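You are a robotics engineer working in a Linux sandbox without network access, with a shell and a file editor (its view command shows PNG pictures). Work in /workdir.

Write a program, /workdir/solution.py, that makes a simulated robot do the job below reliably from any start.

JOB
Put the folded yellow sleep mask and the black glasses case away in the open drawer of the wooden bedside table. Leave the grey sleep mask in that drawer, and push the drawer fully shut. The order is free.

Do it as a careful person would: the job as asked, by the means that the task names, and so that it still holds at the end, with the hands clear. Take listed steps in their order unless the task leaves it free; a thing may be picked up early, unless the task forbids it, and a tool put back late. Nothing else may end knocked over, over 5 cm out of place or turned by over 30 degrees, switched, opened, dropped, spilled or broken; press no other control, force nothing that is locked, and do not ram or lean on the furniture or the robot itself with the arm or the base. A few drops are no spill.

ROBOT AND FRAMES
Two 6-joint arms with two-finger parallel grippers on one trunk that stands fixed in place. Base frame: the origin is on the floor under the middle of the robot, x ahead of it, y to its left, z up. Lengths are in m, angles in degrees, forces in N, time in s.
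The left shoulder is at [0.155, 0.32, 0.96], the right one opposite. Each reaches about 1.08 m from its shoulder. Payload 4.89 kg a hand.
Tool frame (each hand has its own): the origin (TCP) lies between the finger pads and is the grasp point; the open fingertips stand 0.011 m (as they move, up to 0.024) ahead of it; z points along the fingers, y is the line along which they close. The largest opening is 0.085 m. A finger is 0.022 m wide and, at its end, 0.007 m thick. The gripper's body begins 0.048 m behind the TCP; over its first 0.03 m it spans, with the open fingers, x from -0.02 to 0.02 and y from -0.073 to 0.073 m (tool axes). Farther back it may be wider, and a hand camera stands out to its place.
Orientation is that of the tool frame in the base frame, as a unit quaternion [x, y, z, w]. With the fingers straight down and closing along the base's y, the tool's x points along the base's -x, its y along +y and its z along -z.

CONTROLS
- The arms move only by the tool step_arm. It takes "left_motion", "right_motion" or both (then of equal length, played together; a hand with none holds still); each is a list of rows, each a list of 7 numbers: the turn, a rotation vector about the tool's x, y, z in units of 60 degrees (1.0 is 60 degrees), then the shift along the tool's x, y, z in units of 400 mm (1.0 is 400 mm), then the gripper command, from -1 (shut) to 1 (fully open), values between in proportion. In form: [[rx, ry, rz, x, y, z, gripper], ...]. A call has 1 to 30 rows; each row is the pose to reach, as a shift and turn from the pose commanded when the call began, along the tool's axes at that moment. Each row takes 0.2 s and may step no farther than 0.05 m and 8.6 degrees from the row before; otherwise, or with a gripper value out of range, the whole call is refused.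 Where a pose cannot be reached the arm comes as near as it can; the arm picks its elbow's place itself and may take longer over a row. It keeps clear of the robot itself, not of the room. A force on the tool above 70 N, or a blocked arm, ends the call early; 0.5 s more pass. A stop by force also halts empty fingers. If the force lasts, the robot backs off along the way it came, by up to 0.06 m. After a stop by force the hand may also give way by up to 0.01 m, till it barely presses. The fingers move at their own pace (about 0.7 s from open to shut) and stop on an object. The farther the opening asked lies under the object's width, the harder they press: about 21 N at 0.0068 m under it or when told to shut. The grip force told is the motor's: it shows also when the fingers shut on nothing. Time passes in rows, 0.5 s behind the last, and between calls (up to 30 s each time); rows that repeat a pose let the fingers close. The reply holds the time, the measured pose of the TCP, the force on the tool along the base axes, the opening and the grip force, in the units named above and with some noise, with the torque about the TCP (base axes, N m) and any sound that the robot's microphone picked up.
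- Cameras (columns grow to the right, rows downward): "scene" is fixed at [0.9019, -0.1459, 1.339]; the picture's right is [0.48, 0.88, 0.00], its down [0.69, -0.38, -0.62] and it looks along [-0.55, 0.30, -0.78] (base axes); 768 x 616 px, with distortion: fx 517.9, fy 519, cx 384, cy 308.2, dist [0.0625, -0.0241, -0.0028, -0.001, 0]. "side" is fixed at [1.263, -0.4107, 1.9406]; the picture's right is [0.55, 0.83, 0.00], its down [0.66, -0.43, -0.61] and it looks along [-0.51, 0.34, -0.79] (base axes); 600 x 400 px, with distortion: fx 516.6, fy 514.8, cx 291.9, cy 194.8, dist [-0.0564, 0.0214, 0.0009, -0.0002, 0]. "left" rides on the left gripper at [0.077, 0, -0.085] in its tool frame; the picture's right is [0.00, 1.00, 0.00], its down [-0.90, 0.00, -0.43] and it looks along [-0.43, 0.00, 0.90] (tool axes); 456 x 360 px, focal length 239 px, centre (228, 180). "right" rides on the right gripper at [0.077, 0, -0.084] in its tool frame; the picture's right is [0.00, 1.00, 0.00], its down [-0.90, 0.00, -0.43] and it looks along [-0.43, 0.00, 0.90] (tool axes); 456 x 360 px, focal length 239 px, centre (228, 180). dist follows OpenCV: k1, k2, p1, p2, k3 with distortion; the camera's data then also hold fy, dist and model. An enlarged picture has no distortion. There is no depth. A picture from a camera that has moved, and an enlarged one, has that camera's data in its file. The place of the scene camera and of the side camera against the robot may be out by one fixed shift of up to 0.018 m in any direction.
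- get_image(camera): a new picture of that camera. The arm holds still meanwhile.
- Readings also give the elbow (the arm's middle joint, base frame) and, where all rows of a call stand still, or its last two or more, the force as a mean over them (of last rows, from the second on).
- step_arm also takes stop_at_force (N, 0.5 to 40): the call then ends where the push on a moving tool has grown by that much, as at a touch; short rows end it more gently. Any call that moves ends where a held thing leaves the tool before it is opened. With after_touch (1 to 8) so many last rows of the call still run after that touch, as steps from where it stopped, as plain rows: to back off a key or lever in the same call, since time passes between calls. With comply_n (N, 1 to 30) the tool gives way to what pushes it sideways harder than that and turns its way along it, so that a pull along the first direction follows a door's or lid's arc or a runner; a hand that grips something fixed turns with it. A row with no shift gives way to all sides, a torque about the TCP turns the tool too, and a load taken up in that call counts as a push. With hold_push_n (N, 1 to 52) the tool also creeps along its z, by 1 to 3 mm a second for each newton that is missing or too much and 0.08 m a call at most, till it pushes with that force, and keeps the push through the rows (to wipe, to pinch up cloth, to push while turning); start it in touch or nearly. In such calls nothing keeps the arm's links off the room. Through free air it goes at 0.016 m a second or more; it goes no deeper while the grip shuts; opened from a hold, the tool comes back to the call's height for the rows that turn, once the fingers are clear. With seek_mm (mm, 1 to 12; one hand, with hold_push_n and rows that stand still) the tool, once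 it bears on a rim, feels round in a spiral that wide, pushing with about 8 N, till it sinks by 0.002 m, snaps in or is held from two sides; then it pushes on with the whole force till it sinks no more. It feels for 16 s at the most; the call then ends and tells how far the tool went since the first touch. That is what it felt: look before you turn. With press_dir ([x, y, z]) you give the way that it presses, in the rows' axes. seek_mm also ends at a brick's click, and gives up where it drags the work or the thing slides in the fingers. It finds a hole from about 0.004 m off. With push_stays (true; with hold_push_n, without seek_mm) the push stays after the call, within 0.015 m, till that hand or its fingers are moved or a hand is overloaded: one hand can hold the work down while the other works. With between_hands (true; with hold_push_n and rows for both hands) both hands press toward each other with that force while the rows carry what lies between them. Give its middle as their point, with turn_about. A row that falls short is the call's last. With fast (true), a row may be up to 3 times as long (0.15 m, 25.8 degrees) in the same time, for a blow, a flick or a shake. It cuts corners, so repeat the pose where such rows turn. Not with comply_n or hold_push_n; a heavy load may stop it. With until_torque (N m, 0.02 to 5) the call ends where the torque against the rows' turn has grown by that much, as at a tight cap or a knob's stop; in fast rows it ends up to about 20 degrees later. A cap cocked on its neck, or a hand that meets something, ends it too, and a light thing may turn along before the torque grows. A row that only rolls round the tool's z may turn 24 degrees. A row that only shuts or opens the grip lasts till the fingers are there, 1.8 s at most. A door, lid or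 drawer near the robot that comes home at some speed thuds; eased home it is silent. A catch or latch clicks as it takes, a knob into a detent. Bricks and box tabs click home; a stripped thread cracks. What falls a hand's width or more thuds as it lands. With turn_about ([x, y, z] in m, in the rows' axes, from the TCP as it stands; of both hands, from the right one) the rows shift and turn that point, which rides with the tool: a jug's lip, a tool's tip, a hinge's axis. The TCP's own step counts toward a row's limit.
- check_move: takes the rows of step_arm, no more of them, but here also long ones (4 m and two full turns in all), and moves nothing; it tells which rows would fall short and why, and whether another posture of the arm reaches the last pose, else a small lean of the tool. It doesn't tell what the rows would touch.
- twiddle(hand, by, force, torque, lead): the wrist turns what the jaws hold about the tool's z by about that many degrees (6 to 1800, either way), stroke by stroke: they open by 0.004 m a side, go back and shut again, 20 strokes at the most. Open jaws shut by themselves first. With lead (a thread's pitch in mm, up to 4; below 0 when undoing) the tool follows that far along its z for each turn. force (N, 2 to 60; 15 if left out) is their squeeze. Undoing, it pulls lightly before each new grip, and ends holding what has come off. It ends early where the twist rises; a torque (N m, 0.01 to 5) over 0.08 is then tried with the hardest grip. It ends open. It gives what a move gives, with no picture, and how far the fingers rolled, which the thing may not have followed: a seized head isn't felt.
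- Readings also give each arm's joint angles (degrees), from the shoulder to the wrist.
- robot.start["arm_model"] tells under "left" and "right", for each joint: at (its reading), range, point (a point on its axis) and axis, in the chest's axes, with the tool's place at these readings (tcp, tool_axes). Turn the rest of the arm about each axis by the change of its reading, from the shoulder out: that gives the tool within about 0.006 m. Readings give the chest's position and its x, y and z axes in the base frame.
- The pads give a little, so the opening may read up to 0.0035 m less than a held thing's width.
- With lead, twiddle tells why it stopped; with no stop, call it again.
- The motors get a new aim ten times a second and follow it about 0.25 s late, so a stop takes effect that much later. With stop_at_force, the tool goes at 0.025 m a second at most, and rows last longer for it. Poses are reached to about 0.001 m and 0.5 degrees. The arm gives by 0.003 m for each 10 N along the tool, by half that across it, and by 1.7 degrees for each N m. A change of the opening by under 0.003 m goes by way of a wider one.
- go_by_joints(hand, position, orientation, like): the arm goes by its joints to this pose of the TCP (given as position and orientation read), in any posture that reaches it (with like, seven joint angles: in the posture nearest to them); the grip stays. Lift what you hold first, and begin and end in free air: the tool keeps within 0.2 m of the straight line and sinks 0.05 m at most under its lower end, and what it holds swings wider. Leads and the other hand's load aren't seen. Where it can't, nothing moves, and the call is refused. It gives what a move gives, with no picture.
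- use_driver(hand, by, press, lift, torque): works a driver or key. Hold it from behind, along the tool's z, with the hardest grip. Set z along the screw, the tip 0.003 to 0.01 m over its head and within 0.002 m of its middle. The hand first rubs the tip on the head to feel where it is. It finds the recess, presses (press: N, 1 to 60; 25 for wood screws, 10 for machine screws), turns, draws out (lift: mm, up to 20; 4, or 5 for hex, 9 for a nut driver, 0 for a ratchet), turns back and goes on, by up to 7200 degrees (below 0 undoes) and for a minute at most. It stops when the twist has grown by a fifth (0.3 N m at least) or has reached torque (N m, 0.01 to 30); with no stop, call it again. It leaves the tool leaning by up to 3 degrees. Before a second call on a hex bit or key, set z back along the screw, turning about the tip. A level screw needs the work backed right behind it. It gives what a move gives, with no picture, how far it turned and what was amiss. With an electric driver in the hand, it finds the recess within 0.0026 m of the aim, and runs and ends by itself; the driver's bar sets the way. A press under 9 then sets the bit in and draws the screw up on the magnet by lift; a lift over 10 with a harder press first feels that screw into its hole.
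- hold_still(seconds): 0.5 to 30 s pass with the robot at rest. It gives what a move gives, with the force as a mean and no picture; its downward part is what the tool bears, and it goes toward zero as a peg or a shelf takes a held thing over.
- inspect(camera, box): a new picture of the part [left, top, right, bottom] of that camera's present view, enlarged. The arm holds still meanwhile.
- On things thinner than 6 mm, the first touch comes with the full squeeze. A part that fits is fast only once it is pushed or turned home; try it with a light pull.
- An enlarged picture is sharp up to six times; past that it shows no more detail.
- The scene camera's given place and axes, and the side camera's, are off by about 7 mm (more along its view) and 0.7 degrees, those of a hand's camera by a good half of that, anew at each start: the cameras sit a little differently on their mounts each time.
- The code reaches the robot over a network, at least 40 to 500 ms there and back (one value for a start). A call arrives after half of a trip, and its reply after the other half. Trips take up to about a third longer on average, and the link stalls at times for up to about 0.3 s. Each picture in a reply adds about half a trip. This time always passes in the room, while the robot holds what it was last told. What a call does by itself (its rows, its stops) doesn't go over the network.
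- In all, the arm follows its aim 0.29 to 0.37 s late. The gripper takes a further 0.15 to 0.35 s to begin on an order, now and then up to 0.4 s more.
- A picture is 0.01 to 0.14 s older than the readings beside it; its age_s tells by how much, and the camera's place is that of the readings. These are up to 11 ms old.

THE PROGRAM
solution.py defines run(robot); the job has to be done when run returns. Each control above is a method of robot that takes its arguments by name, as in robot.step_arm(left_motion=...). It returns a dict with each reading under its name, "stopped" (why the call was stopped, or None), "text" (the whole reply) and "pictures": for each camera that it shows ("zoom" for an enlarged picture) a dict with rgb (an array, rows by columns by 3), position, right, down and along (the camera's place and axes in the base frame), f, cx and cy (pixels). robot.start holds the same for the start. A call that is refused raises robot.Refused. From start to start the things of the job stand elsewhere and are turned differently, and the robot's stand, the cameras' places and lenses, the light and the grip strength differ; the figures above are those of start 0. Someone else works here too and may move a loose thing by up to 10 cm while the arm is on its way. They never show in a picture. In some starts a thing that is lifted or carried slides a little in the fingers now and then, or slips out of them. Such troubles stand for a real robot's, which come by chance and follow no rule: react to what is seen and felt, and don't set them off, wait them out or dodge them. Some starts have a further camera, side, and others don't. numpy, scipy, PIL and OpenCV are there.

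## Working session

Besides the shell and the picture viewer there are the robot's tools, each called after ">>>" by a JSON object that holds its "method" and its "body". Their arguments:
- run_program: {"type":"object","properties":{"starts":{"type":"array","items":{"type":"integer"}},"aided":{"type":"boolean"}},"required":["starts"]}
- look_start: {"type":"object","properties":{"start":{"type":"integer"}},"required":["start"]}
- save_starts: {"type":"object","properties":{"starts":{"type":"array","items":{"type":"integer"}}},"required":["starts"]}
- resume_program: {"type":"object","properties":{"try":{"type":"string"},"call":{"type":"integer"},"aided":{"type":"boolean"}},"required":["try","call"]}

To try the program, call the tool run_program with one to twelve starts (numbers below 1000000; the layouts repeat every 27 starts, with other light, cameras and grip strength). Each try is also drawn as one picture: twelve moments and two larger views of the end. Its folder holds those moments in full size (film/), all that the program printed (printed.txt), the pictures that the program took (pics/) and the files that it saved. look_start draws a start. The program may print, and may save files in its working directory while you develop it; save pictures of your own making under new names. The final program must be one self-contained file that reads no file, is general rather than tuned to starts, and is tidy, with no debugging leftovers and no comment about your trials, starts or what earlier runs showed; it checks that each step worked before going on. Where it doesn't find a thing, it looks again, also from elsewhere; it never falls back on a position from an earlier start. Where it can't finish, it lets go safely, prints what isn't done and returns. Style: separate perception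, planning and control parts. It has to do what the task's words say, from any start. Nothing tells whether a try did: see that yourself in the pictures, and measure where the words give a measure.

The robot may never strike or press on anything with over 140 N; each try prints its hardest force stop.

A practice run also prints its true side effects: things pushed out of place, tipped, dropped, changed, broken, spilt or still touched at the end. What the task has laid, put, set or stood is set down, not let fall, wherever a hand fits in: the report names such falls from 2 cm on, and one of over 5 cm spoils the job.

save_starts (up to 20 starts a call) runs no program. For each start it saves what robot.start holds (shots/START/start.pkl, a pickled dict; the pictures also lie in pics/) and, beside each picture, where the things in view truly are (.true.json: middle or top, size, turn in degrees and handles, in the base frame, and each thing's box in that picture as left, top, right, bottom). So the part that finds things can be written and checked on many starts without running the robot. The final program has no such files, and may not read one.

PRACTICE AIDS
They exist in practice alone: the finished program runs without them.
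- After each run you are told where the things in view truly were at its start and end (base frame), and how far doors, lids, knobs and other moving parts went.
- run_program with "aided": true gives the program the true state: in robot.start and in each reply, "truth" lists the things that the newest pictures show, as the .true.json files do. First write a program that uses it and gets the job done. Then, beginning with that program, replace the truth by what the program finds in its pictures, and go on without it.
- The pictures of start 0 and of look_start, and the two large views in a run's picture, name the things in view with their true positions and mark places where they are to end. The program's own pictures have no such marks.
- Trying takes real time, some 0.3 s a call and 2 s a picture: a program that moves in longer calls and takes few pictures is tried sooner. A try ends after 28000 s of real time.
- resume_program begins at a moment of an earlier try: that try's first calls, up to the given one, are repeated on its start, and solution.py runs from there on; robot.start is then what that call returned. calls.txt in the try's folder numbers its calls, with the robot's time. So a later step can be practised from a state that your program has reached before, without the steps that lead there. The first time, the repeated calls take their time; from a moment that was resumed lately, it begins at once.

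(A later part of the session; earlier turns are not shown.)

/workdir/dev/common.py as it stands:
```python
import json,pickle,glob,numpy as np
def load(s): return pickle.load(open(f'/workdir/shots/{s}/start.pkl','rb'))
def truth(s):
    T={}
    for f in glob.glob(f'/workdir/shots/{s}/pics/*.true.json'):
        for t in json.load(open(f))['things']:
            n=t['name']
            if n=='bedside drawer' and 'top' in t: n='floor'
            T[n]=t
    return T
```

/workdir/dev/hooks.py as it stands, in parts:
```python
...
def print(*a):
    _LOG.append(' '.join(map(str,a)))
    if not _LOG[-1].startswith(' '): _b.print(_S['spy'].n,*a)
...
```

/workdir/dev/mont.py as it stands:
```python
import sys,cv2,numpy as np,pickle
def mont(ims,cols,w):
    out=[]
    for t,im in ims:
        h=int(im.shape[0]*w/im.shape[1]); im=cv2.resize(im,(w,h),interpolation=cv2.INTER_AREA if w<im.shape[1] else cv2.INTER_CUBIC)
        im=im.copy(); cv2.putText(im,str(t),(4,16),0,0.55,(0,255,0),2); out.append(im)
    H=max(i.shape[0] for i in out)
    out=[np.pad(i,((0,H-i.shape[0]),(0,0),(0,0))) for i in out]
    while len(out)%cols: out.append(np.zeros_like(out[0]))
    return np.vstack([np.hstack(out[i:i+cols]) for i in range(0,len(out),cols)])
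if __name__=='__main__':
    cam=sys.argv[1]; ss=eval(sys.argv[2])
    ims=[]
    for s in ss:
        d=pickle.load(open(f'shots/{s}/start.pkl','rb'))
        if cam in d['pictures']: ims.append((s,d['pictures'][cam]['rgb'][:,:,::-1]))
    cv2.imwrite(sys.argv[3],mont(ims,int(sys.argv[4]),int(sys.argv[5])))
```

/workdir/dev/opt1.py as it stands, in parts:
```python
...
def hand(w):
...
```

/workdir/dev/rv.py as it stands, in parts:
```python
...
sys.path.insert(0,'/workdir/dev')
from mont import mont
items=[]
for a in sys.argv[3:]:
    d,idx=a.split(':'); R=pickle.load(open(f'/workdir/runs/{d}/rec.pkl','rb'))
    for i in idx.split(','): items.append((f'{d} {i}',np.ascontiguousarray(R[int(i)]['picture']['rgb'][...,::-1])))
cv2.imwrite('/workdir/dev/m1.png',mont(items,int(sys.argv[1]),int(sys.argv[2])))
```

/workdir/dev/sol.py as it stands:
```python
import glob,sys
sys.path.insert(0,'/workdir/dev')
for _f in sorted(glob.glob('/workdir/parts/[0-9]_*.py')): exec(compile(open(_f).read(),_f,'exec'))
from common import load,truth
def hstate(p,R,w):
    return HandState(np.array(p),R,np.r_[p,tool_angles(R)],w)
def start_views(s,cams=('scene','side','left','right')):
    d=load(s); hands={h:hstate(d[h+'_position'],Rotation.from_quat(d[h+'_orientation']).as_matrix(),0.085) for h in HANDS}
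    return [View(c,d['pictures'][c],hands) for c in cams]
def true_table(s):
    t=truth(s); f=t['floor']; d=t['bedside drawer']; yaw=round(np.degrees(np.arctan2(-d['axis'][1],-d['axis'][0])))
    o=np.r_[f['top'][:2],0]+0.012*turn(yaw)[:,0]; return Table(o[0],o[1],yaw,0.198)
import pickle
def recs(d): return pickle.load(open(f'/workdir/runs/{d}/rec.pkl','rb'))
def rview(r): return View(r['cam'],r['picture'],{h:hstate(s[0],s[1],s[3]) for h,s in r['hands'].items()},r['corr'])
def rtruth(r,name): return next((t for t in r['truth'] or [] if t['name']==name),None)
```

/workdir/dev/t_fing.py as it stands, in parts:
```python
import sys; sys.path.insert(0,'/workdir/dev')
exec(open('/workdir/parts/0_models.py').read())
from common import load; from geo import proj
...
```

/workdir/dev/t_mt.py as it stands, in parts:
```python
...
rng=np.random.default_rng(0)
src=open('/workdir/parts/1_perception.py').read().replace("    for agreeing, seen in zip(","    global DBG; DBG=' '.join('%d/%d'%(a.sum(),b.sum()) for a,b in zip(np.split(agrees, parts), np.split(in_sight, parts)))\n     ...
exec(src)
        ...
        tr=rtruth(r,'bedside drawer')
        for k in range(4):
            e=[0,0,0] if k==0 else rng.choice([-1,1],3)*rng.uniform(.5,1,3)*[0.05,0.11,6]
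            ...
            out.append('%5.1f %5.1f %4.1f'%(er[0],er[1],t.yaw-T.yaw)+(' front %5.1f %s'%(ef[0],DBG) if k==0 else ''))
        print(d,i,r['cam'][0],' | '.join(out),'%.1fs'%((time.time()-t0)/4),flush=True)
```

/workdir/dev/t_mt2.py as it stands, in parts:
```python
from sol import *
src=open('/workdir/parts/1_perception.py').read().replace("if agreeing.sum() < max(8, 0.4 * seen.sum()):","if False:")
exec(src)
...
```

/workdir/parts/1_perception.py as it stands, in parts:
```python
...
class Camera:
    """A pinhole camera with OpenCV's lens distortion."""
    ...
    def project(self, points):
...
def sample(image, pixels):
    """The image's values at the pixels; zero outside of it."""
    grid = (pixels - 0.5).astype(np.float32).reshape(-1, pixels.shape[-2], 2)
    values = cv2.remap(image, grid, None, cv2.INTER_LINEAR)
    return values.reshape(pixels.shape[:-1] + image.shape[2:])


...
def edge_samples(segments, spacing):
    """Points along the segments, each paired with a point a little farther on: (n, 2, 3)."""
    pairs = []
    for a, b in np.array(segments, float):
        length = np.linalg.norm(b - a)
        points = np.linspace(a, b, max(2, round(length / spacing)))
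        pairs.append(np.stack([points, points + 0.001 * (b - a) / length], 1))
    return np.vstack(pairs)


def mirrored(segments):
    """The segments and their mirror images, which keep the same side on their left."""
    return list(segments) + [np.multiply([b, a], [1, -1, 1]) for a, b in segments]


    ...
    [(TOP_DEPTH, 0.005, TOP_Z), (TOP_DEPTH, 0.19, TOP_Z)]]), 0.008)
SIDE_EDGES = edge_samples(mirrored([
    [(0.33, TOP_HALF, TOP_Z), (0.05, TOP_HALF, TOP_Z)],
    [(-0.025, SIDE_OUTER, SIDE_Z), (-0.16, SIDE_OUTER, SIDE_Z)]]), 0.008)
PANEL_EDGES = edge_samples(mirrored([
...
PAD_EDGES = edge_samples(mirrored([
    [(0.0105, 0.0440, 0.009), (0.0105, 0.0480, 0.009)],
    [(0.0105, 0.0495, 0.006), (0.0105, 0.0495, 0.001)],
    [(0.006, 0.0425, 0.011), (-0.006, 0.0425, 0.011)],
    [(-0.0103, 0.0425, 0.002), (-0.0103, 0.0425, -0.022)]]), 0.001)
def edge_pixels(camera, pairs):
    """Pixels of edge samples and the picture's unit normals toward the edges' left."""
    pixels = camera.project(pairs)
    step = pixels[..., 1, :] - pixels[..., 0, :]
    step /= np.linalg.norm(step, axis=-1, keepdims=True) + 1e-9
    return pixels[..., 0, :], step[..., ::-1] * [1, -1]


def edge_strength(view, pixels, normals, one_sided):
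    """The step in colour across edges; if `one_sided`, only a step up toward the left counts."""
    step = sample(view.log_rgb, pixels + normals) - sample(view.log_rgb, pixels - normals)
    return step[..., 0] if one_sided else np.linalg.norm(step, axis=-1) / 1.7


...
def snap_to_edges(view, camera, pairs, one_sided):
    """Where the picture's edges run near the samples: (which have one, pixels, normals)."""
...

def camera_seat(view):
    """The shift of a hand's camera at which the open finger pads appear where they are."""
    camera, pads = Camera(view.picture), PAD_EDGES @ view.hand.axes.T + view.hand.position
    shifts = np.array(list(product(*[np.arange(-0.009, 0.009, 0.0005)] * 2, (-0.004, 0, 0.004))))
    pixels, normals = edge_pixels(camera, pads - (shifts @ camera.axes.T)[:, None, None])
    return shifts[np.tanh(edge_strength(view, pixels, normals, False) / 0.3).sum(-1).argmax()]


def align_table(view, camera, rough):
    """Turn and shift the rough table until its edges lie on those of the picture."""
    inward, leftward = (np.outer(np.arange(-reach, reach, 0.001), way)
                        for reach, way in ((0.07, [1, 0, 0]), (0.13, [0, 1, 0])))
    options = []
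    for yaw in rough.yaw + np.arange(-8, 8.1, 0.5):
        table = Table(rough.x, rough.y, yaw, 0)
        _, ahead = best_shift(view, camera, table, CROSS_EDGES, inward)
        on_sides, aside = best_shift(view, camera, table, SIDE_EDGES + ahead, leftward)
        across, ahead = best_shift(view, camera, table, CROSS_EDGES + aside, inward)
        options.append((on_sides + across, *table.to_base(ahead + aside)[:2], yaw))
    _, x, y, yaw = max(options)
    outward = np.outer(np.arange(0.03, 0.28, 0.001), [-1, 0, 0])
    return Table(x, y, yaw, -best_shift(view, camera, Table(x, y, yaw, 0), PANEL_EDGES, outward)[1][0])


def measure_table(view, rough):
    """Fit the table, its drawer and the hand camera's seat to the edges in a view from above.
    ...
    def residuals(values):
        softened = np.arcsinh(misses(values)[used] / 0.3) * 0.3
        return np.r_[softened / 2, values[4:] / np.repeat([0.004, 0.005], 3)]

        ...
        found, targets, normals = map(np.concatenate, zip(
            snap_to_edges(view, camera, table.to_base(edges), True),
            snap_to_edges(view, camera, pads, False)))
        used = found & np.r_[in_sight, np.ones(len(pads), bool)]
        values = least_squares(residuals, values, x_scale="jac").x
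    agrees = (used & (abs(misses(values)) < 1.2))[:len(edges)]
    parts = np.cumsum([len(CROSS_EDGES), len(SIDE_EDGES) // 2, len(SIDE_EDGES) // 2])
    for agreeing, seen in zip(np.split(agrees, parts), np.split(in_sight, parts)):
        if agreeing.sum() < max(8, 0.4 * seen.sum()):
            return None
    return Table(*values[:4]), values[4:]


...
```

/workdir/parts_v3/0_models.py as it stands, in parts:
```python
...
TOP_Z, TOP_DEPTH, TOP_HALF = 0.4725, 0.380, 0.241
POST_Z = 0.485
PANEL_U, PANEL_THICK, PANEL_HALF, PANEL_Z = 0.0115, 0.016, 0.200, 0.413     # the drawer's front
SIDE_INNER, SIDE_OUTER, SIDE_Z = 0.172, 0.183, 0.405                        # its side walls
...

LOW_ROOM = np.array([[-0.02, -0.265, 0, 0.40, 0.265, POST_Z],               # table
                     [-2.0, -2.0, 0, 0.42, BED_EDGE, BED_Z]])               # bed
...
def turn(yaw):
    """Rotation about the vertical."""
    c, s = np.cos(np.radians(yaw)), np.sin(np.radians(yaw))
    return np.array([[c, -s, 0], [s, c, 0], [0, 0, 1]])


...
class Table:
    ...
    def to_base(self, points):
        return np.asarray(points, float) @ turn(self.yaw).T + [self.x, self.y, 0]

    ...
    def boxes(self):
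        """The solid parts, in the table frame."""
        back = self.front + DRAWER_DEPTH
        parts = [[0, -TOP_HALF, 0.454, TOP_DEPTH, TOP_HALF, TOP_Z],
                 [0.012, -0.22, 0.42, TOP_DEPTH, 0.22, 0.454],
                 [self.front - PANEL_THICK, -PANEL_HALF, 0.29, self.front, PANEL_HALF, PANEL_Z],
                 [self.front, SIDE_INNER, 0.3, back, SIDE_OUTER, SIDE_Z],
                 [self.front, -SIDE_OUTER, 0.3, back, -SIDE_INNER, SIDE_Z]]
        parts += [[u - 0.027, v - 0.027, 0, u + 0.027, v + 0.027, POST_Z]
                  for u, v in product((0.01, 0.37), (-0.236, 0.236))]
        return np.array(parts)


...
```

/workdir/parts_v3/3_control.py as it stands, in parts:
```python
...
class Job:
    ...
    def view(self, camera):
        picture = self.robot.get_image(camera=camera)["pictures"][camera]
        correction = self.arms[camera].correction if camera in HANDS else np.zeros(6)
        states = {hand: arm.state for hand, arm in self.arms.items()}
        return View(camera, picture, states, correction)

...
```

```bash
cd /workdir; python3 - <<'EOF'
p='parts/1_perception.py'; s=open(p).read()
s=s.replace("return step[..., 0] if one_sided else","return step[..., 1] if one_sided else")
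a=s.index("def camera_seat(view):"); b=s.index("def align_table(")
s=s[:a]+'''def camera_seat(view):
    """The shift of a hand's camera at which the open finger pads appear where they are."""
    camera, pads = Camera(view.picture), PAD_EDGES @ view.hand.axes.T + view.hand.position
    normals, options = edge_pixels(camera, pads)[1], []
    across = np.array(list(product(np.arange(-0.012, 0.012, 0.0006), repeat=2)))
    for along in np.arange(-0.018, 0.018, 0.0015):
        shifts = np.c_[across, np.full(len(across), along)]
        pixels = camera.project(pads[:, 0] - (shifts @ camera.axes.T)[:, None])
        support = np.tanh(edge_strength(view, pixels, normals, False) / 0.3).sum(1)
        options.append((support.max(), *shifts[support.argmax()]))
    return max(options)[1:]


'''+s[b:]
s=s.replace("values[4:] / np.repeat([0.004, 0.005], 3)]","values[4:] / [0.004, 0.004, 0.008, 0.005, 0.005, 0.005]]")
open(p,'w').write(s)
EOF
cd dev; sed -i 's/for k in range(4)/for k in range(2)/; s#(time.time()-t0)/4#(time.time()-t0)/2#' t_mt.py; (python3 t_mt.py '020_*' '021_start[01]' '021_start21' > o1.txt &  python3 t_mt.py '021_start[3-9]' > o2.txt; wait); cat o1.txt o2.txt
```

```text
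020_start12 4 r None 41/46 10/18 7/18 45/45 | None 41/46 10/18 7/18 45/45 1.5s
020_start12 5 r   0.5   1.6 -0.0 front   0.2 41/46 11/19 9/18 39/39 |   0.5   1.6 -0.0 1.4s
020_start12 10 l  -3.6  -0.6 -0.3 front   2.1 38/48 17/19 17/20 54/54 |  -3.6  -0.6 -0.3 1.6s
020_start12 17 l  -2.9  -0.5 -0.3 front   1.7 39/48 17/20 17/20 54/54 |  -2.9  -0.5 -0.3 1.4s
020_start12 28 l  -3.4  -0.4 -0.3 front   1.9 33/40 17/20 17/20 54/54 |  -3.4  -0.4 -0.3 1.4s
020_start2 4 r   3.9  -2.0 -0.1 front  -4.0 40/40 17/17 25/26 52/54 |   3.9  -2.0 -0.1 1.5s
020_start2 5 r   4.0  -1.7 -0.0 front  -4.7 39/41 17/17 26/26 51/54 |   4.0  -1.7 -0.0 1.4s
020_start2 10 l   0.5  -2.0  0.2 front   0.5 33/48 14/21 17/19 53/54 |   0.5  -2.0  0.2 1.5s
020_start2 19 l  -0.5  -0.2  0.1 front  -1.0 33/48 15/17 17/17 53/54 |  -0.5  -0.3  0.1 1.3s
020_start2 20 l None 3/41 17/17 17/17 53/54 | None 3/40 17/17 17/17 53/54 1.6s
020_start2 21 l  -0.4   0.3  0.0 front  -1.6 38/47 17/17 17/17 52/54 |  -0.4   0.3  0.0 1.3s
020_start2 32 l  -1.5  -2.4  0.2 front   0.5 35/48 17/21 17/21 54/54 |  -1.4  -2.4  0.2 1.4s
020_start21 4 r   1.4   0.5  0.1 front  -1.1 41/48 17/25 25/26 54/54 |   1.4   0.5  0.1 1.5s
020_start21 5 r   1.7   0.6  0.1 front  -2.3 41/48 17/26 25/25 26/26 |   1.7   0.6  0.1 1.4s
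020_start4 4 r   0.6  -0.6 -0.1 front   1.0 38/39 17/17 17/26 54/54 |   0.6  -0.6 -0.1 1.4s
020_start4 5 r   0.7  -0.2 -0.1 front   0.6 38/41 17/17 17/26 54/54 |   0.7  -0.2 -0.1 1.4s
020_start4 10 l  -1.6   0.5  0.5 front  -0.9 38/48 17/19 17/20 51/54 |  -1.7   0.4  0.5 1.5s
020_start4 17 l  -1.2   0.2  0.5 front  -1.5 40/48 17/21 17/20 53/54 |  -1.2   0.2  0.5 1.4s
020_start4 22 r  -1.2  -1.1 -0.1 front  -1.4 36/40 17/18 17/20 54/54 |  -1.2  -1.1 -0.1 1.3s
020_start4 29 r  -1.1  -1.3 -0.0 front  -1.8 35/40 17/19 17/20 54/54 |  -1.1  -1.3 -0.0 1.2s
021_start0 4 r None 28/28 7/9 31/31 52/52 | None 28/28 7/9 31/31 52/52 1.3s
021_start0 5 r   3.3  -1.4 -0.3 front  -3.0 38/48 17/18 17/17 54/54 |   3.3  -1.4 -0.3 1.5s
021_start0 10 l  -1.4  -1.4  0.1 front   0.1 36/48 17/17 17/17 54/54 |  -1.4  -1.4  0.1 1.3s
021_start0 11 l None 26/33 0/0 17/17 50/50 | None 26/33 0/0 17/17 50/50 1.3s
021_start0 12 l  -2.0  -0.4  0.1 front   0.4 32/39 17/19 17/18 54/54 |  -2.0  -0.4  0.1 1.4s
021_start0 18 l  -2.0  -1.4  0.1 front   0.1 36/48 17/17 17/18 54/54 |  -2.0  -1.4  0.1 1.3s
021_start0 30 l   0.5  -1.1  0.1 front  -2.2 40/48 17/17 17/17 54/54 |   0.5  -1.1  0.1 1.5s
021_start0 41 l  -1.4  -0.5  0.1 front  -0.2 37/48 17/20 17/19 54/54 |  -1.4  -0.5  0.1 1.4s
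021_start1 4 r   1.9   0.0 -0.3 front  -0.5 39/41 17/17 17/25 53/54 |   1.9   0.0 -0.3 1.4s
021_start1 5 r   2.0  -0.2 -0.3 front  -0.3 40/42 17/17 17/26 54/54 |   2.0  -0.2 -0.3 1.3s
021_start1 10 l  -1.9  -1.7 -0.3 front   1.4 34/48 17/20 17/20 54/54 |  -1.9  -1.7 -0.3 1.3s
021_start1 17 l   0.7  -0.6 -0.3 front  -2.4 41/48 17/17 17/17 54/54 |   0.7  -0.6 -0.3 1.3s
021_start1 28 l  -2.4  -1.5 -0.2 front   1.3 35/48 17/20 17/21 53/54 |  -2.4  -1.5 -0.2 1.3s
021_start21 4 r   1.4   0.5  0.1 front  -1.2 41/48 17/25 23/25 54/54 |   1.4   0.5  0.1 1.3s
021_start21 5 r   1.3   0.7  0.1 front  -1.1 42/48 17/26 25/25 26/26 |   1.3   0.6  0.1 1.4s
021_start21 23 r  -1.0   0.2  0.1 front  -0.8 39/48 17/19 17/19 54/54 |  -1.0   0.2  0.1 1.5s
021_start21 34 r  -1.0   0.2  0.1 front  -0.9 33/40 17/18 17/18 53/54 |  -0.9   0.2  0.1 1.6s
021_start3 4 r   1.6   0.9 -0.3 front   0.3 38/38 14/14 30/30 54/54 |   1.6   0.9 -0.3 1.5s
021_start3 5 r   1.5   0.8 -0.3 front   1.0 38/38 15/15 27/30 53/54 |   1.5   0.8 -0.3 1.4s
021_start3 10 l  -1.2  -0.8  0.2 front   0.6 33/47 17/19 17/19 54/54 |  -1.2  -0.8  0.2 1.5s
021_start3 17 l   0.5  -0.7  0.2 front   0.9 25/39 17/18 17/19 54/54 |   0.5  -0.7  0.2 1.5s
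021_start3 28 l  -0.9  -1.0  0.2 front   0.6 39/48 17/18 17/20 53/54 |  -0.9  -1.0  0.2 1.6s
021_start6 4 l  -0.1  -2.0 -0.1 front   0.3 42/48 17/26 17/25 54/54 |  -0.1  -2.0 -0.1 1.7s
021_start6 5 l   0.7  -1.7  0.0 front  -3.2 42/48 17/28 17/28 26/54 |   0.7  -1.7  0.0 1.5s
021_start6 6 l None 40/46 17/17 17/23 0/0 | None 40/46 17/17 17/23 16/54 1.5s
021_start6 7 l   0.6  -1.5  0.1 front  -1.9 44/48 17/25 28/29 54/54 |   0.6  -1.5  0.1 1.5s
021_start6 12 r  -0.6  -0.6  0.1 front  -3.1 41/48 17/19 17/19 54/54 |  -0.6  -0.6  0.1 1.3s
021_start6 26 r  -0.4  -0.5  0.2 front  -3.3 34/40 17/20 18/19 54/54 |  -0.4  -0.5  0.2 1.3s
021_start6 37 r  -0.1  -0.4  0.0 front  -3.4 38/44 17/19 17/19 54/54 |  -0.1  -0.4  0.0 1.4s
021_start7 4 r None 31/36 1/13 18/31 42/54 | None 31/36 1/13 18/31 42/54 1.5s
021_start7 5 r None 32/38 6/15 29/32 38/54 | None 32/38 6/15 30/32 38/54 1.4s
021_start7 10 l   1.2  -0.8 -0.1 front  -0.6 43/48 8/19 17/18 49/54 |   1.2  -0.8 -0.1 1.4s
021_start7 17 l None 35/48 8/21 17/19 49/54 | None 35/48 8/21 17/19 49/54 1.4s
021_start7 28 l None 36/48 8/21 17/19 49/54 | None 36/48 8/21 17/19 49/54 1.4s
021_start8 4 r   3.1   0.0 -0.2 front  -2.4 39/39 17/17 24/26 53/54 |   3.1   0.0 -0.2 1.4s
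021_start8 5 r   3.1   0.3 -0.1 front  -1.9 39/41 17/17 25/26 53/54 |   3.1   0.3 -0.1 1.3s
021_start8 10 l   1.8   1.0  0.1 front  -5.0 34/48 17/20 18/19 54/54 |   1.8   1.0  0.1 1.5s
021_start8 19 l   2.0   1.0 -0.0 front  -5.2 34/48 17/20 17/21 54/54 |   2.0   1.0 -0.0 1.4s
021_start8 30 l   1.7   0.7  0.1 front  -5.1 35/48 17/19 17/19 54/54 |   1.7   0.7  0.1 1.5s
021_start9 4 r   1.5   0.1  0.0 front  -1.0 39/40 17/17 26/26 49/54 |   1.5   0.1  0.0 1.4s
021_start9 5 r   1.6   1.4  0.1 front  -1.1 37/41 17/26 17/17 44/54 |   1.6   1.4  0.1 1.4s
021_start9 10 l   0.6  -0.3  0.0 front  -1.1 35/48 17/19 17/20 54/54 |   0.6  -0.3  0.0 1.4s
021_start9 19 l   2.4  -0.3 -0.1 front  -0.2 37/48 17/17 17/17 53/54 |   2.4  -0.3 -0.1 1.4s
021_start9 30 l   1.4  -0.2  0.0 front  -1.1 36/48 17/20 17/20 53/54 |   1.4  -0.3  0.0 1.5s
```

```bash
cd /workdir/dev; cat > t_post.py <<'EOF'
from sol import *
src=open('/workdir/parts/1_perception.py').read().replace("if agreeing.sum() < max(8, 0.4 * seen.sum()):","if False:")
exec(src)
np.set_printoptions(linewidth=220,precision=2,suppress=True)
data=[]
for d,i in (('021_start21',4),('021_start21',23),('021_start8',4),('021_start8',10),('021_start7',10),('021_start3',10),('021_start3',4),('021_start6',4),('021_start6',12),('021_start1',10),('021_start9',10),('021_start0',18)):
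    r=recs(d)[i]; v=rview(r); T=true_table(int(d.split('start')[1]))
    t,c=measure_table(v,T); data.append((v,t,Camera(v.picture,c)))
def arcs(p,sg):
    u0,v0,r,z=p; a=np.radians(np.arange(20,161,10.))[:,None]+[0,0.02]
    P=np.stack([u0+r*np.cos(a),v0+r*np.sin(a),z+0*a],-1)
    return P if sg>0 else (P*[1,-1,1])[:,::-1]
p=np.array([0.01,0.236,0.025,0.478])
for it in range(4):
    obs=[]
    for v,t,cam in data:
        for sg in(1,-1):
            f,tg,n=snap_to_edges(v,cam,t.to_base(arcs(p,sg)),True); f&=sample(v.free,tg)>0.99; obs.append((t,cam,sg,f,tg,n))
    def res(p): return [((cam.project(t.to_base(arcs(p,sg)[:,0]))-tg)*n).sum(1)[f] for t,cam,sg,f,tg,n in obs]
    p=least_squares(lambda p:np.concatenate(res(p)),p,loss='soft_l1',f_scale=0.3,x_scale=0.001).x; print(p*1e3)
for r in res(p): print(len(r),r)
EOF
python3 t_post.py
```

```text
[ 30390.03 -13560.63  33267.63    483.11]
[ 30390.03 -13560.63  33267.63    483.11]
[ 30390.03 -13560.63  33267.63    483.11]
[ 30390.03 -13560.63  33267.63    483.11]
0 []
0 []
0 []
0 []
0 []
0 []
0 []
0 []
0 []
0 []
0 []
0 []
0 []
0 []
0 []
0 []
0 []
0 []
0 []
0 []
0 []
0 []
0 []
0 []
```

```bash
cd /workdir/dev; python3 - <<'EOF'
s=open('t_post.py').read()
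s=s[:s.index("for it in range(4):")]+'''
from mont import mont
items=[]
for v,t,cam in data[:6]:
    for sg in (1,-1):
        px=cam.project(t.to_base(arcs(p,sg)[:,0])); c=cam.project(t.to_base([0.01,sg*0.236,0.48]))
        M=np.array([[5,0,150-5*c[0]+2],[0,5,150-5*c[1]+2]]); im=cv2.warpAffine(np.ascontiguousarray(v.picture['rgb'][...,::-1]),M,(300,300),flags=cv2.INTER_CUBIC)
        for q in px: cv2.circle(im,tuple(np.int32((q-c)*5+150)),1,(0,255,0),-1)
        items.append(('',im))
cv2.imwrite('m1.png',mont(items,4,300))
'''
exec(s)
EOF
```

```text
(no output)
```

View /workdir/dev/m1.png

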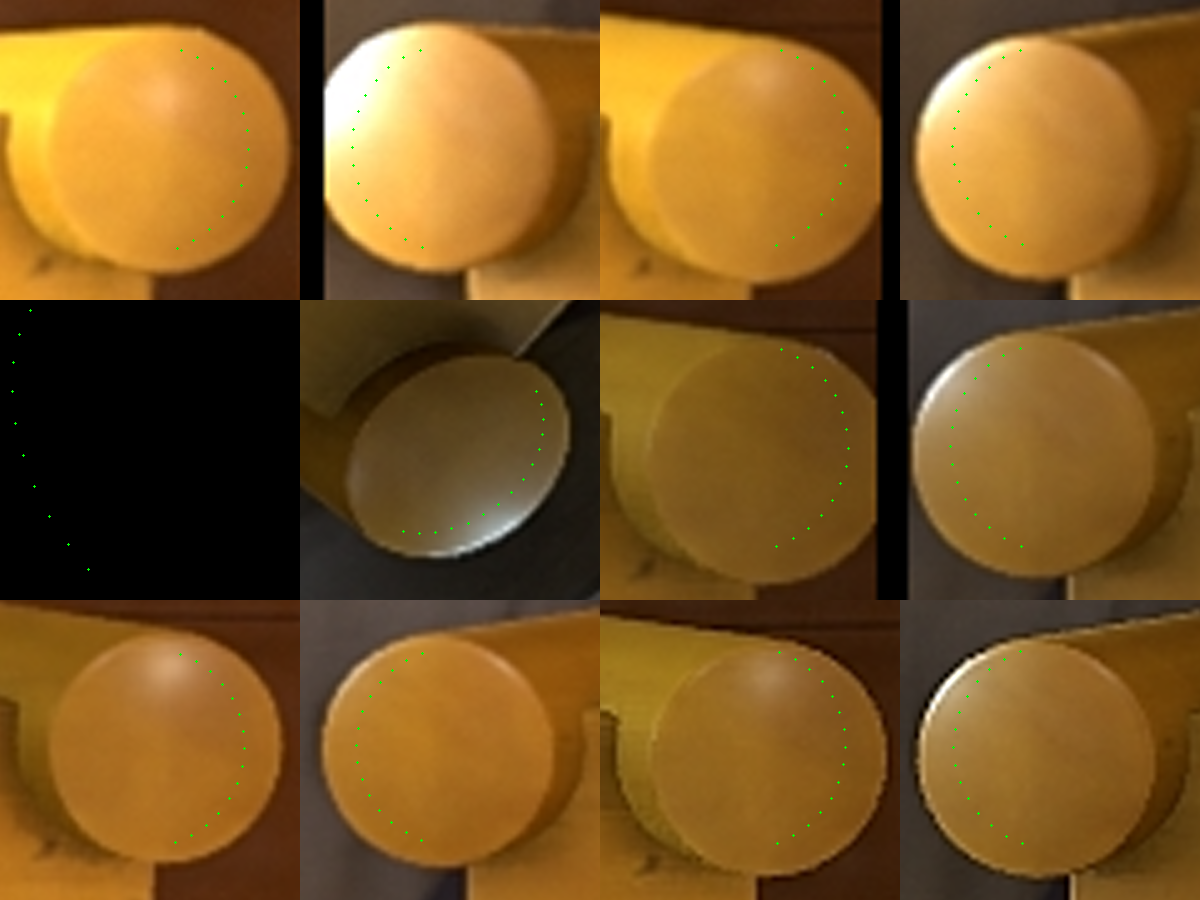

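```bash
cd /workdir/dev; sed -i 's/p=np.array(\[0.01,0.236,0.025,0.478\])/p=np.array([0.011,0.236,0.029,0.484])/; s/np.arange(20,161,10.)/np.arange(10,171,10.)/' t_post.py; python3 t_post.py
```

```text
[  9.07 229.3   27.86 492.48]
[  9.05 229.22  27.83 492.61]
[  9.05 229.23  27.83 492.62]
[  9.05 229.23  27.83 492.62]
12 [ 0.43  0.38  0.34  0.32  0.3   0.26 -0.23 -0.32 -0.27 -0.4  -0.1   0.02]
8 [-0.21 -0.1  -0.17 -0.15  0.35  0.58  0.48  0.42]
10 [ 1.    0.86  0.76  0.62  0.51 -0.74 -0.77 -0.84 -0.8  -0.5 ]
17 [ 0.22  0.16  0.12  0.03 -0.13 -0.34 -0.47 -0.36 -0.5  -0.43 -0.33 -0.29 -0.22 -0.17 -0.22  0.07  0.16]
0 []
17 [-0.5  -0.47 -0.48 -0.25 -0.12 -0.13 -0.1   0.12  0.25  0.49  0.57  0.47  0.54  0.62  0.33  0.43  0.31]
8 [ 0.92  1.    0.99  0.87 -0.65 -0.29 -0.59 -0.36]
10 [-0.69 -0.81 -0.7  -0.59 -0.49  0.18  0.21  0.36  0.38  0.45]
17 [-2.06 -1.94 -1.79 -1.51 -1.26 -1.03 -0.76 -0.44 -0.11  0.19  0.58  1.01  1.16  1.51  1.59  1.71  1.96]
17 [-1.53 -1.48 -1.45 -1.15 -1.17 -1.02 -0.99 -0.73 -0.44 -0.19  0.03  0.29  0.52  0.82  0.98  1.09  1.31]
17 [ 0.24  0.41  0.34  0.46  0.62  0.66  0.4   0.69  0.44  0.43  0.38  0.02 -0.04 -0.24 -0.3  -0.5  -0.24]
17 [-0.02 -0.01 -0.   -0.05 -0.16 -0.52 -0.47 -0.55 -0.65 -0.55 -0.48 -0.55 -0.52 -0.53 -0.56 -0.42 -0.22]
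0 []
12 [-0.69 -0.78 -0.57 -0.63 -0.42 -0.35 -0.25 -0.12  0.05  0.17  0.36  0.36]
17 [ 0.   -0.2  -0.19 -0.16 -0.13 -0.12 -0.11  0.1  -0.03  0.11  0.01  0.01  0.04 -0.01 -0.07  0.24  0.23]
17 [ 0.42  0.31  0.33  0.31  0.2   0.09  0.12  0.15  0.07  0.17  0.1   0.04  0.03  0.08 -0.08 -0.26 -0.07]
17 [ 0.82  0.81  0.82  0.94  0.96  0.78  0.8   0.84  0.56  0.47  0.21  0.07 -0.14 -0.4  -0.35 -0.18 -0.37]
17 [ 0.13  0.14  0.07  0.08  0.11 -0.11  0.   -0.02 -0.25  0.01 -0.18 -0.08 -0.06 -0.09 -0.12  0.01  0.  ]
16 [-0.    0.01 -0.04 -0.05  0.05  0.07  0.12  0.02  0.26  0.   -0.15 -0.22 -0.21  0.11 -0.31  0.16]
17 [ 0.43  0.47  0.33  0.17  0.11 -0.25 -0.38 -0.44 -0.64 -0.64 -0.69 -0.75 -0.7  -0.87 -0.91 -0.93 -0.73]
17 [-0.71 -0.52 -0.37 -0.24 -0.07  0.07  0.2   0.31  0.18  0.32  0.34  0.39  0.38  0.3   0.39  0.53  0.78]
11 [-0.98 -0.94 -0.93 -0.98 -0.92  0.05  0.15  0.19  0.35  0.4   0.53]
0 []
17 [ 1.25  1.22  1.23  1.17  1.11  1.13  0.91  0.72  0.56  0.66  0.49  0.22  0.17 -0.22 -0.48 -0.42 -0.44]
```

```bash
cd /workdir; python3 - <<'EOF'
p='parts/0_models.py'; s=open(p).read()
s=s.replace("POST_Z = 0.485\n","POST_U, POST_V, POST_Z, POST_RADIUS = 0.009, 0.229, 0.4926, 0.028           # its front posts' caps\n")
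s=s.replace("0.40, 0.265, POST_Z],               # table","0.40, 0.265, 0.50],                 # table")
s=s.replace('''        parts += [[u - 0.027, v - 0.027, 0, u + 0.027, v + 0.027, POST_Z]
                  for u, v in product((0.01, 0.37), (-0.236, 0.236))]''','''        parts += [[u - POST_RADIUS, v - POST_RADIUS, 0, u + POST_RADIUS, v + POST_RADIUS, POST_Z]
                  for u, v in product((POST_U, TOP_DEPTH - POST_U), (-POST_V, POST_V))]''')
open(p,'w').write(s)
p='parts/1_perception.py'; s=open(p).read()
s=s.replace('''SIDE_EDGES = edge_samples(mirrored([
    [(0.33, TOP_HALF, TOP_Z), (0.05, TOP_HALF, TOP_Z)],
    [(-0.025, SIDE_OUTER, SIDE_Z), (-0.16, SIDE_OUTER, SIDE_Z)]]), 0.008)''','''POST_RIM = [POST_RADIUS * turn(angle)[:, 0] + [POST_U, POST_V, POST_Z] for angle in range(10, 171, 10)]
SIDE_EDGES = edge_samples(mirrored([
    [(0.33, TOP_HALF, TOP_Z), (0.05, TOP_HALF, TOP_Z)],
    [(-0.025, SIDE_OUTER, SIDE_Z), (-0.16, SIDE_OUTER, SIDE_Z)],
    *zip(POST_RIM[:-1], POST_RIM[1:])]), 0.008)''')
s=s.replace('''        points = np.linspace(a, b, max(2, round(length / spacing)))
''','''        points = np.linspace(a, b, 2 * max(1, round(length / spacing)) + 1)[1::2]
''')
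s=s.replace("if agreeing.sum() < max(8, 0.4 * seen.sum()):","if agreeing.sum() < max(6, 0.3 * seen.sum()):")
open(p,'w').write(s)
EOF
cd dev; (python3 t_mt.py '020_*' '021_start[01]' '021_start21' > o1.txt &  python3 t_mt.py '021_start[3-9]' > o2.txt; wait); cat o1.txt o2.txt
```

```text
020_start12 4 r   0.7   1.7 -0.1 front   0.7 41/47 10/18 11/20 44/45 |   0.7   1.7 -0.1 2.4s
020_start12 5 r   0.6   1.6 -0.0 front   0.2 41/47 11/19 10/19 38/39 |   0.6   1.6 -0.0 2.2s
020_start12 10 l  -3.4  -0.6 -0.3 front   2.2 38/48 33/35 33/35 54/54 |  -3.4  -0.6 -0.3 2.1s
020_start12 17 l  -2.8  -0.4 -0.3 front   1.8 40/48 33/36 33/35 53/54 |  -2.8  -0.4 -0.3 2.3s
020_start12 28 l  -3.2  -0.4 -0.2 front   1.9 32/38 33/36 33/35 54/54 |  -3.2  -0.4 -0.2 2.0s
020_start2 4 r   3.9  -2.3 -0.1 front  -4.1 40/40 17/17 40/41 52/54 |   3.9  -2.3 -0.1 1.6s
020_start2 5 r   4.0  -2.1 -0.1 front  -4.7 40/41 17/17 40/41 51/54 |   4.0  -2.1 -0.1 1.5s
020_start2 10 l  -0.6  -2.0  0.1 front   0.5 26/48 20/30 30/35 54/54 |  -0.6  -2.0  0.1 2.1s
020_start2 19 l  -0.5  -0.3  0.1 front  -0.9 36/48 14/17 17/17 53/54 |  -0.5  -0.3  0.1 2.0s
020_start2 20 l None 3/41 17/17 17/28 52/54 | None 1/40 17/17 17/21 53/54 2.0s
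020_start2 21 l  -0.5   0.4  0.0 front  -1.5 40/47 21/23 17/17 53/54 |  -0.5   0.4  0.0 1.9s
020_start2 32 l  -1.3  -2.3  0.2 front   0.5 35/48 33/36 23/26 53/54 |  -1.3  -2.3  0.2 1.7s
020_start21 4 r   1.4   0.3  0.0 front  -1.1 41/48 29/40 33/36 53/54 |   1.4   0.3  0.0 2.2s
020_start21 5 r   1.9   0.1 -0.0 front  -2.7 41/48 24/35 37/41 25/26 |   1.9   0.1 -0.0 1.8s
020_start4 4 r   0.5  -0.8 -0.2 front   1.1 38/39 17/17 33/42 54/54 |   0.5  -0.8 -0.2 1.8s
020_start4 5 r   0.6  -0.4 -0.2 front   0.7 38/41 17/17 33/42 54/54 |   0.6  -0.4 -0.2 2.5s
020_start4 10 l  -1.6   0.2  0.5 front  -0.9 41/48 33/35 30/32 53/54 |  -1.6   0.2  0.5 2.8s
020_start4 17 l  -1.1   0.1  0.5 front  -1.4 41/48 33/36 33/35 53/54 |  -1.1   0.1  0.5 2.7s
020_start4 22 r  -1.0  -1.1 -0.1 front  -1.4 35/39 33/33 33/36 54/54 |  -1.0  -1.1 -0.1 2.2s
020_start4 29 r  -1.0  -1.4 -0.1 front  -1.7 34/39 31/35 33/35 54/54 |  -1.0  -1.4 -0.1 2.2s
021_start0 4 r   3.1   1.0 -0.2 front  -2.1 28/28 7/10 34/47 52/52 |   3.1   1.0 -0.2 2.1s
021_start0 5 r   3.3  -1.5 -0.4 front  -2.8 38/48 31/32 19/19 54/54 |   3.3  -1.5 -0.4 2.2s
021_start0 10 l  -1.5  -1.7  0.1 front   0.2 36/48 17/17 29/33 53/54 |  -1.5  -1.7  0.1 2.1s
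021_start0 11 l None 26/33 0/0 22/24 51/52 | None 26/33 0/0 22/24 51/52 1.6s
021_start0 12 l  -2.0  -0.7  0.1 front   0.6 31/38 33/34 33/33 54/54 |  -2.0  -0.7  0.1 1.7s
021_start0 18 l  -2.1  -1.5  0.1 front   0.2 37/48 17/17 33/33 54/54 |  -2.1  -1.5  0.1 1.6s
021_start0 30 l   0.5  -1.2  0.1 front  -2.2 41/48 17/17 17/17 54/54 |   0.5  -1.2  0.1 2.4s
021_start0 41 l  -1.3  -0.6  0.1 front  -0.1 38/48 33/35 29/30 53/54 |  -1.3  -0.6  0.1 2.4s
021_start1 4 r   1.9  -0.1 -0.3 front  -0.4 40/41 17/17 33/41 53/54 |   1.9  -0.1 -0.3 1.7s
021_start1 5 r   2.0  -0.2 -0.3 front  -0.3 40/42 17/17 33/42 52/54 |   2.0  -0.2 -0.3 1.6s
021_start1 10 l  -1.6  -1.4 -0.2 front   1.4 37/48 31/35 33/36 53/54 |  -1.6  -1.4 -0.2 1.6s
021_start1 17 l   0.7  -0.6 -0.4 front  -2.4 41/48 17/17 17/17 54/54 |   0.7  -0.6 -0.4 1.7s
021_start1 28 l  -2.1  -1.5 -0.2 front   1.4 37/48 29/36 33/36 54/54 |  -2.1  -1.5 -0.2 1.9s
021_start21 4 r   1.5   0.2 -0.0 front  -1.2 41/48 29/40 33/37 54/54 |   1.5   0.2 -0.0 1.6s
021_start21 5 r   1.5   0.3  0.0 front  -1.4 41/48 26/35 39/41 26/26 |   1.5   0.3  0.0 1.8s
021_start21 23 r  -0.7   0.1  0.0 front  -0.8 39/48 29/34 33/34 54/54 |  -0.7   0.1  0.0 2.0s
021_start21 34 r  -0.7   0.1  0.0 front  -1.0 33/39 28/34 33/34 54/54 |  -0.7   0.1  0.0 1.7s
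021_start3 4 r   1.6   1.0 -0.3 front   0.3 38/38 15/15 41/41 54/54 |   1.6   1.0 -0.3 2.3s
021_start3 5 r   1.4   0.8 -0.3 front   1.2 38/38 15/15 33/40 50/54 |   1.4   0.8 -0.3 2.0s
021_start3 10 l  -0.8  -0.8  0.2 front   0.5 34/44 33/35 33/35 53/54 |  -0.8  -0.8  0.2 1.9s
021_start3 17 l  -0.7  -0.7  0.2 front   0.8 30/44 33/33 33/34 54/54 |  -0.7  -0.7  0.2 2.1s
021_start3 28 l  -0.8  -1.0  0.2 front   0.5 38/48 33/34 31/35 53/54 |  -0.8  -1.0  0.2 1.9s
021_start6 4 l  -0.0  -2.0 -0.0 front   0.2 42/48 29/38 33/40 54/54 |  -0.0  -2.0 -0.0 1.7s
021_start6 5 l   0.8  -1.8  0.0 front  -3.2 42/48 33/44 33/44 27/54 |   0.8  -1.8  0.0 1.5s
021_start6 6 l None 40/47 17/17 33/38 14/54 | None 40/47 17/17 33/38 14/54 1.9s
021_start6 7 l   0.7  -1.2  0.1 front  -1.9 45/48 25/40 29/29 54/54 |   0.7  -1.2  0.1 2.0s
021_start6 12 r  -0.6  -0.6  0.1 front  -3.0 42/48 33/35 34/35 54/54 |  -0.6  -0.6  0.1 1.9s
021_start6 26 r  -0.3  -0.6  0.1 front  -3.2 35/39 33/35 34/34 54/54 |  -0.3  -0.6  0.1 1.7s
021_start6 37 r  -0.0  -0.3  0.0 front  -3.4 39/43 33/35 33/34 54/54 |  -0.0  -0.3  0.0 1.9s
021_start7 4 r None 34/37 3/14 29/43 43/54 | None 34/37 3/14 29/43 43/54 2.0s
021_start7 5 r   0.7  -3.4 -0.1 front   1.4 32/38 6/15 32/45 38/53 |   0.7  -3.4 -0.1 1.7s
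021_start7 10 l   0.5  -0.6 -0.0 front  -0.5 45/48 24/35 33/34 48/54 |   0.5  -0.6 -0.0 2.0s
021_start7 17 l   1.0  -1.2 -0.2 front  -0.4 37/48 14/37 33/35 44/54 |   1.0  -1.2 -0.2 3.3s
021_start7 28 l   0.1  -0.6 -0.1 front  -0.9 27/48 24/37 33/35 49/54 |   0.1  -0.6 -0.1 2.8s
021_start8 4 r   3.1  -0.3 -0.2 front  -2.3 39/39 17/17 33/42 54/54 |   3.1  -0.3 -0.2 2.2s
021_start8 5 r   3.0   0.0 -0.2 front  -1.7 39/41 17/17 34/41 53/54 |   3.0   0.0 -0.2 2.3s
021_start8 10 l   1.9   0.6 -0.0 front  -4.9 34/48 27/35 31/35 54/54 |   1.9   0.6 -0.0 2.4s
021_start8 19 l   2.2   0.9 -0.1 front  -5.2 37/48 25/28 27/32 54/54 |   2.2   0.9 -0.1 2.4s
021_start8 30 l   1.8   0.6 -0.0 front  -5.1 35/48 24/29 33/34 54/54 |   1.8   0.6 -0.0 2.0s
021_start9 4 r   1.5  -0.4 -0.1 front  -0.9 39/40 17/17 33/42 53/54 |   1.5  -0.4 -0.1 2.4s
021_start9 5 r   1.5   1.6  0.1 front  -1.0 37/41 33/42 17/17 45/54 |   1.5   1.6  0.1 1.7s
021_start9 10 l   0.2  -0.3  0.0 front  -1.1 32/48 33/34 29/36 54/54 |   0.2  -0.3  0.0 1.8s
021_start9 19 l   2.4  -0.3 -0.1 front  -0.1 37/48 17/17 17/17 54/54 |   2.4  -0.3 -0.1 1.7s
021_start9 30 l   0.3  -0.4 -0.0 front  -1.0 29/48 33/35 33/35 54/54 |   0.3  -0.4 -0.0 2.0s
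```

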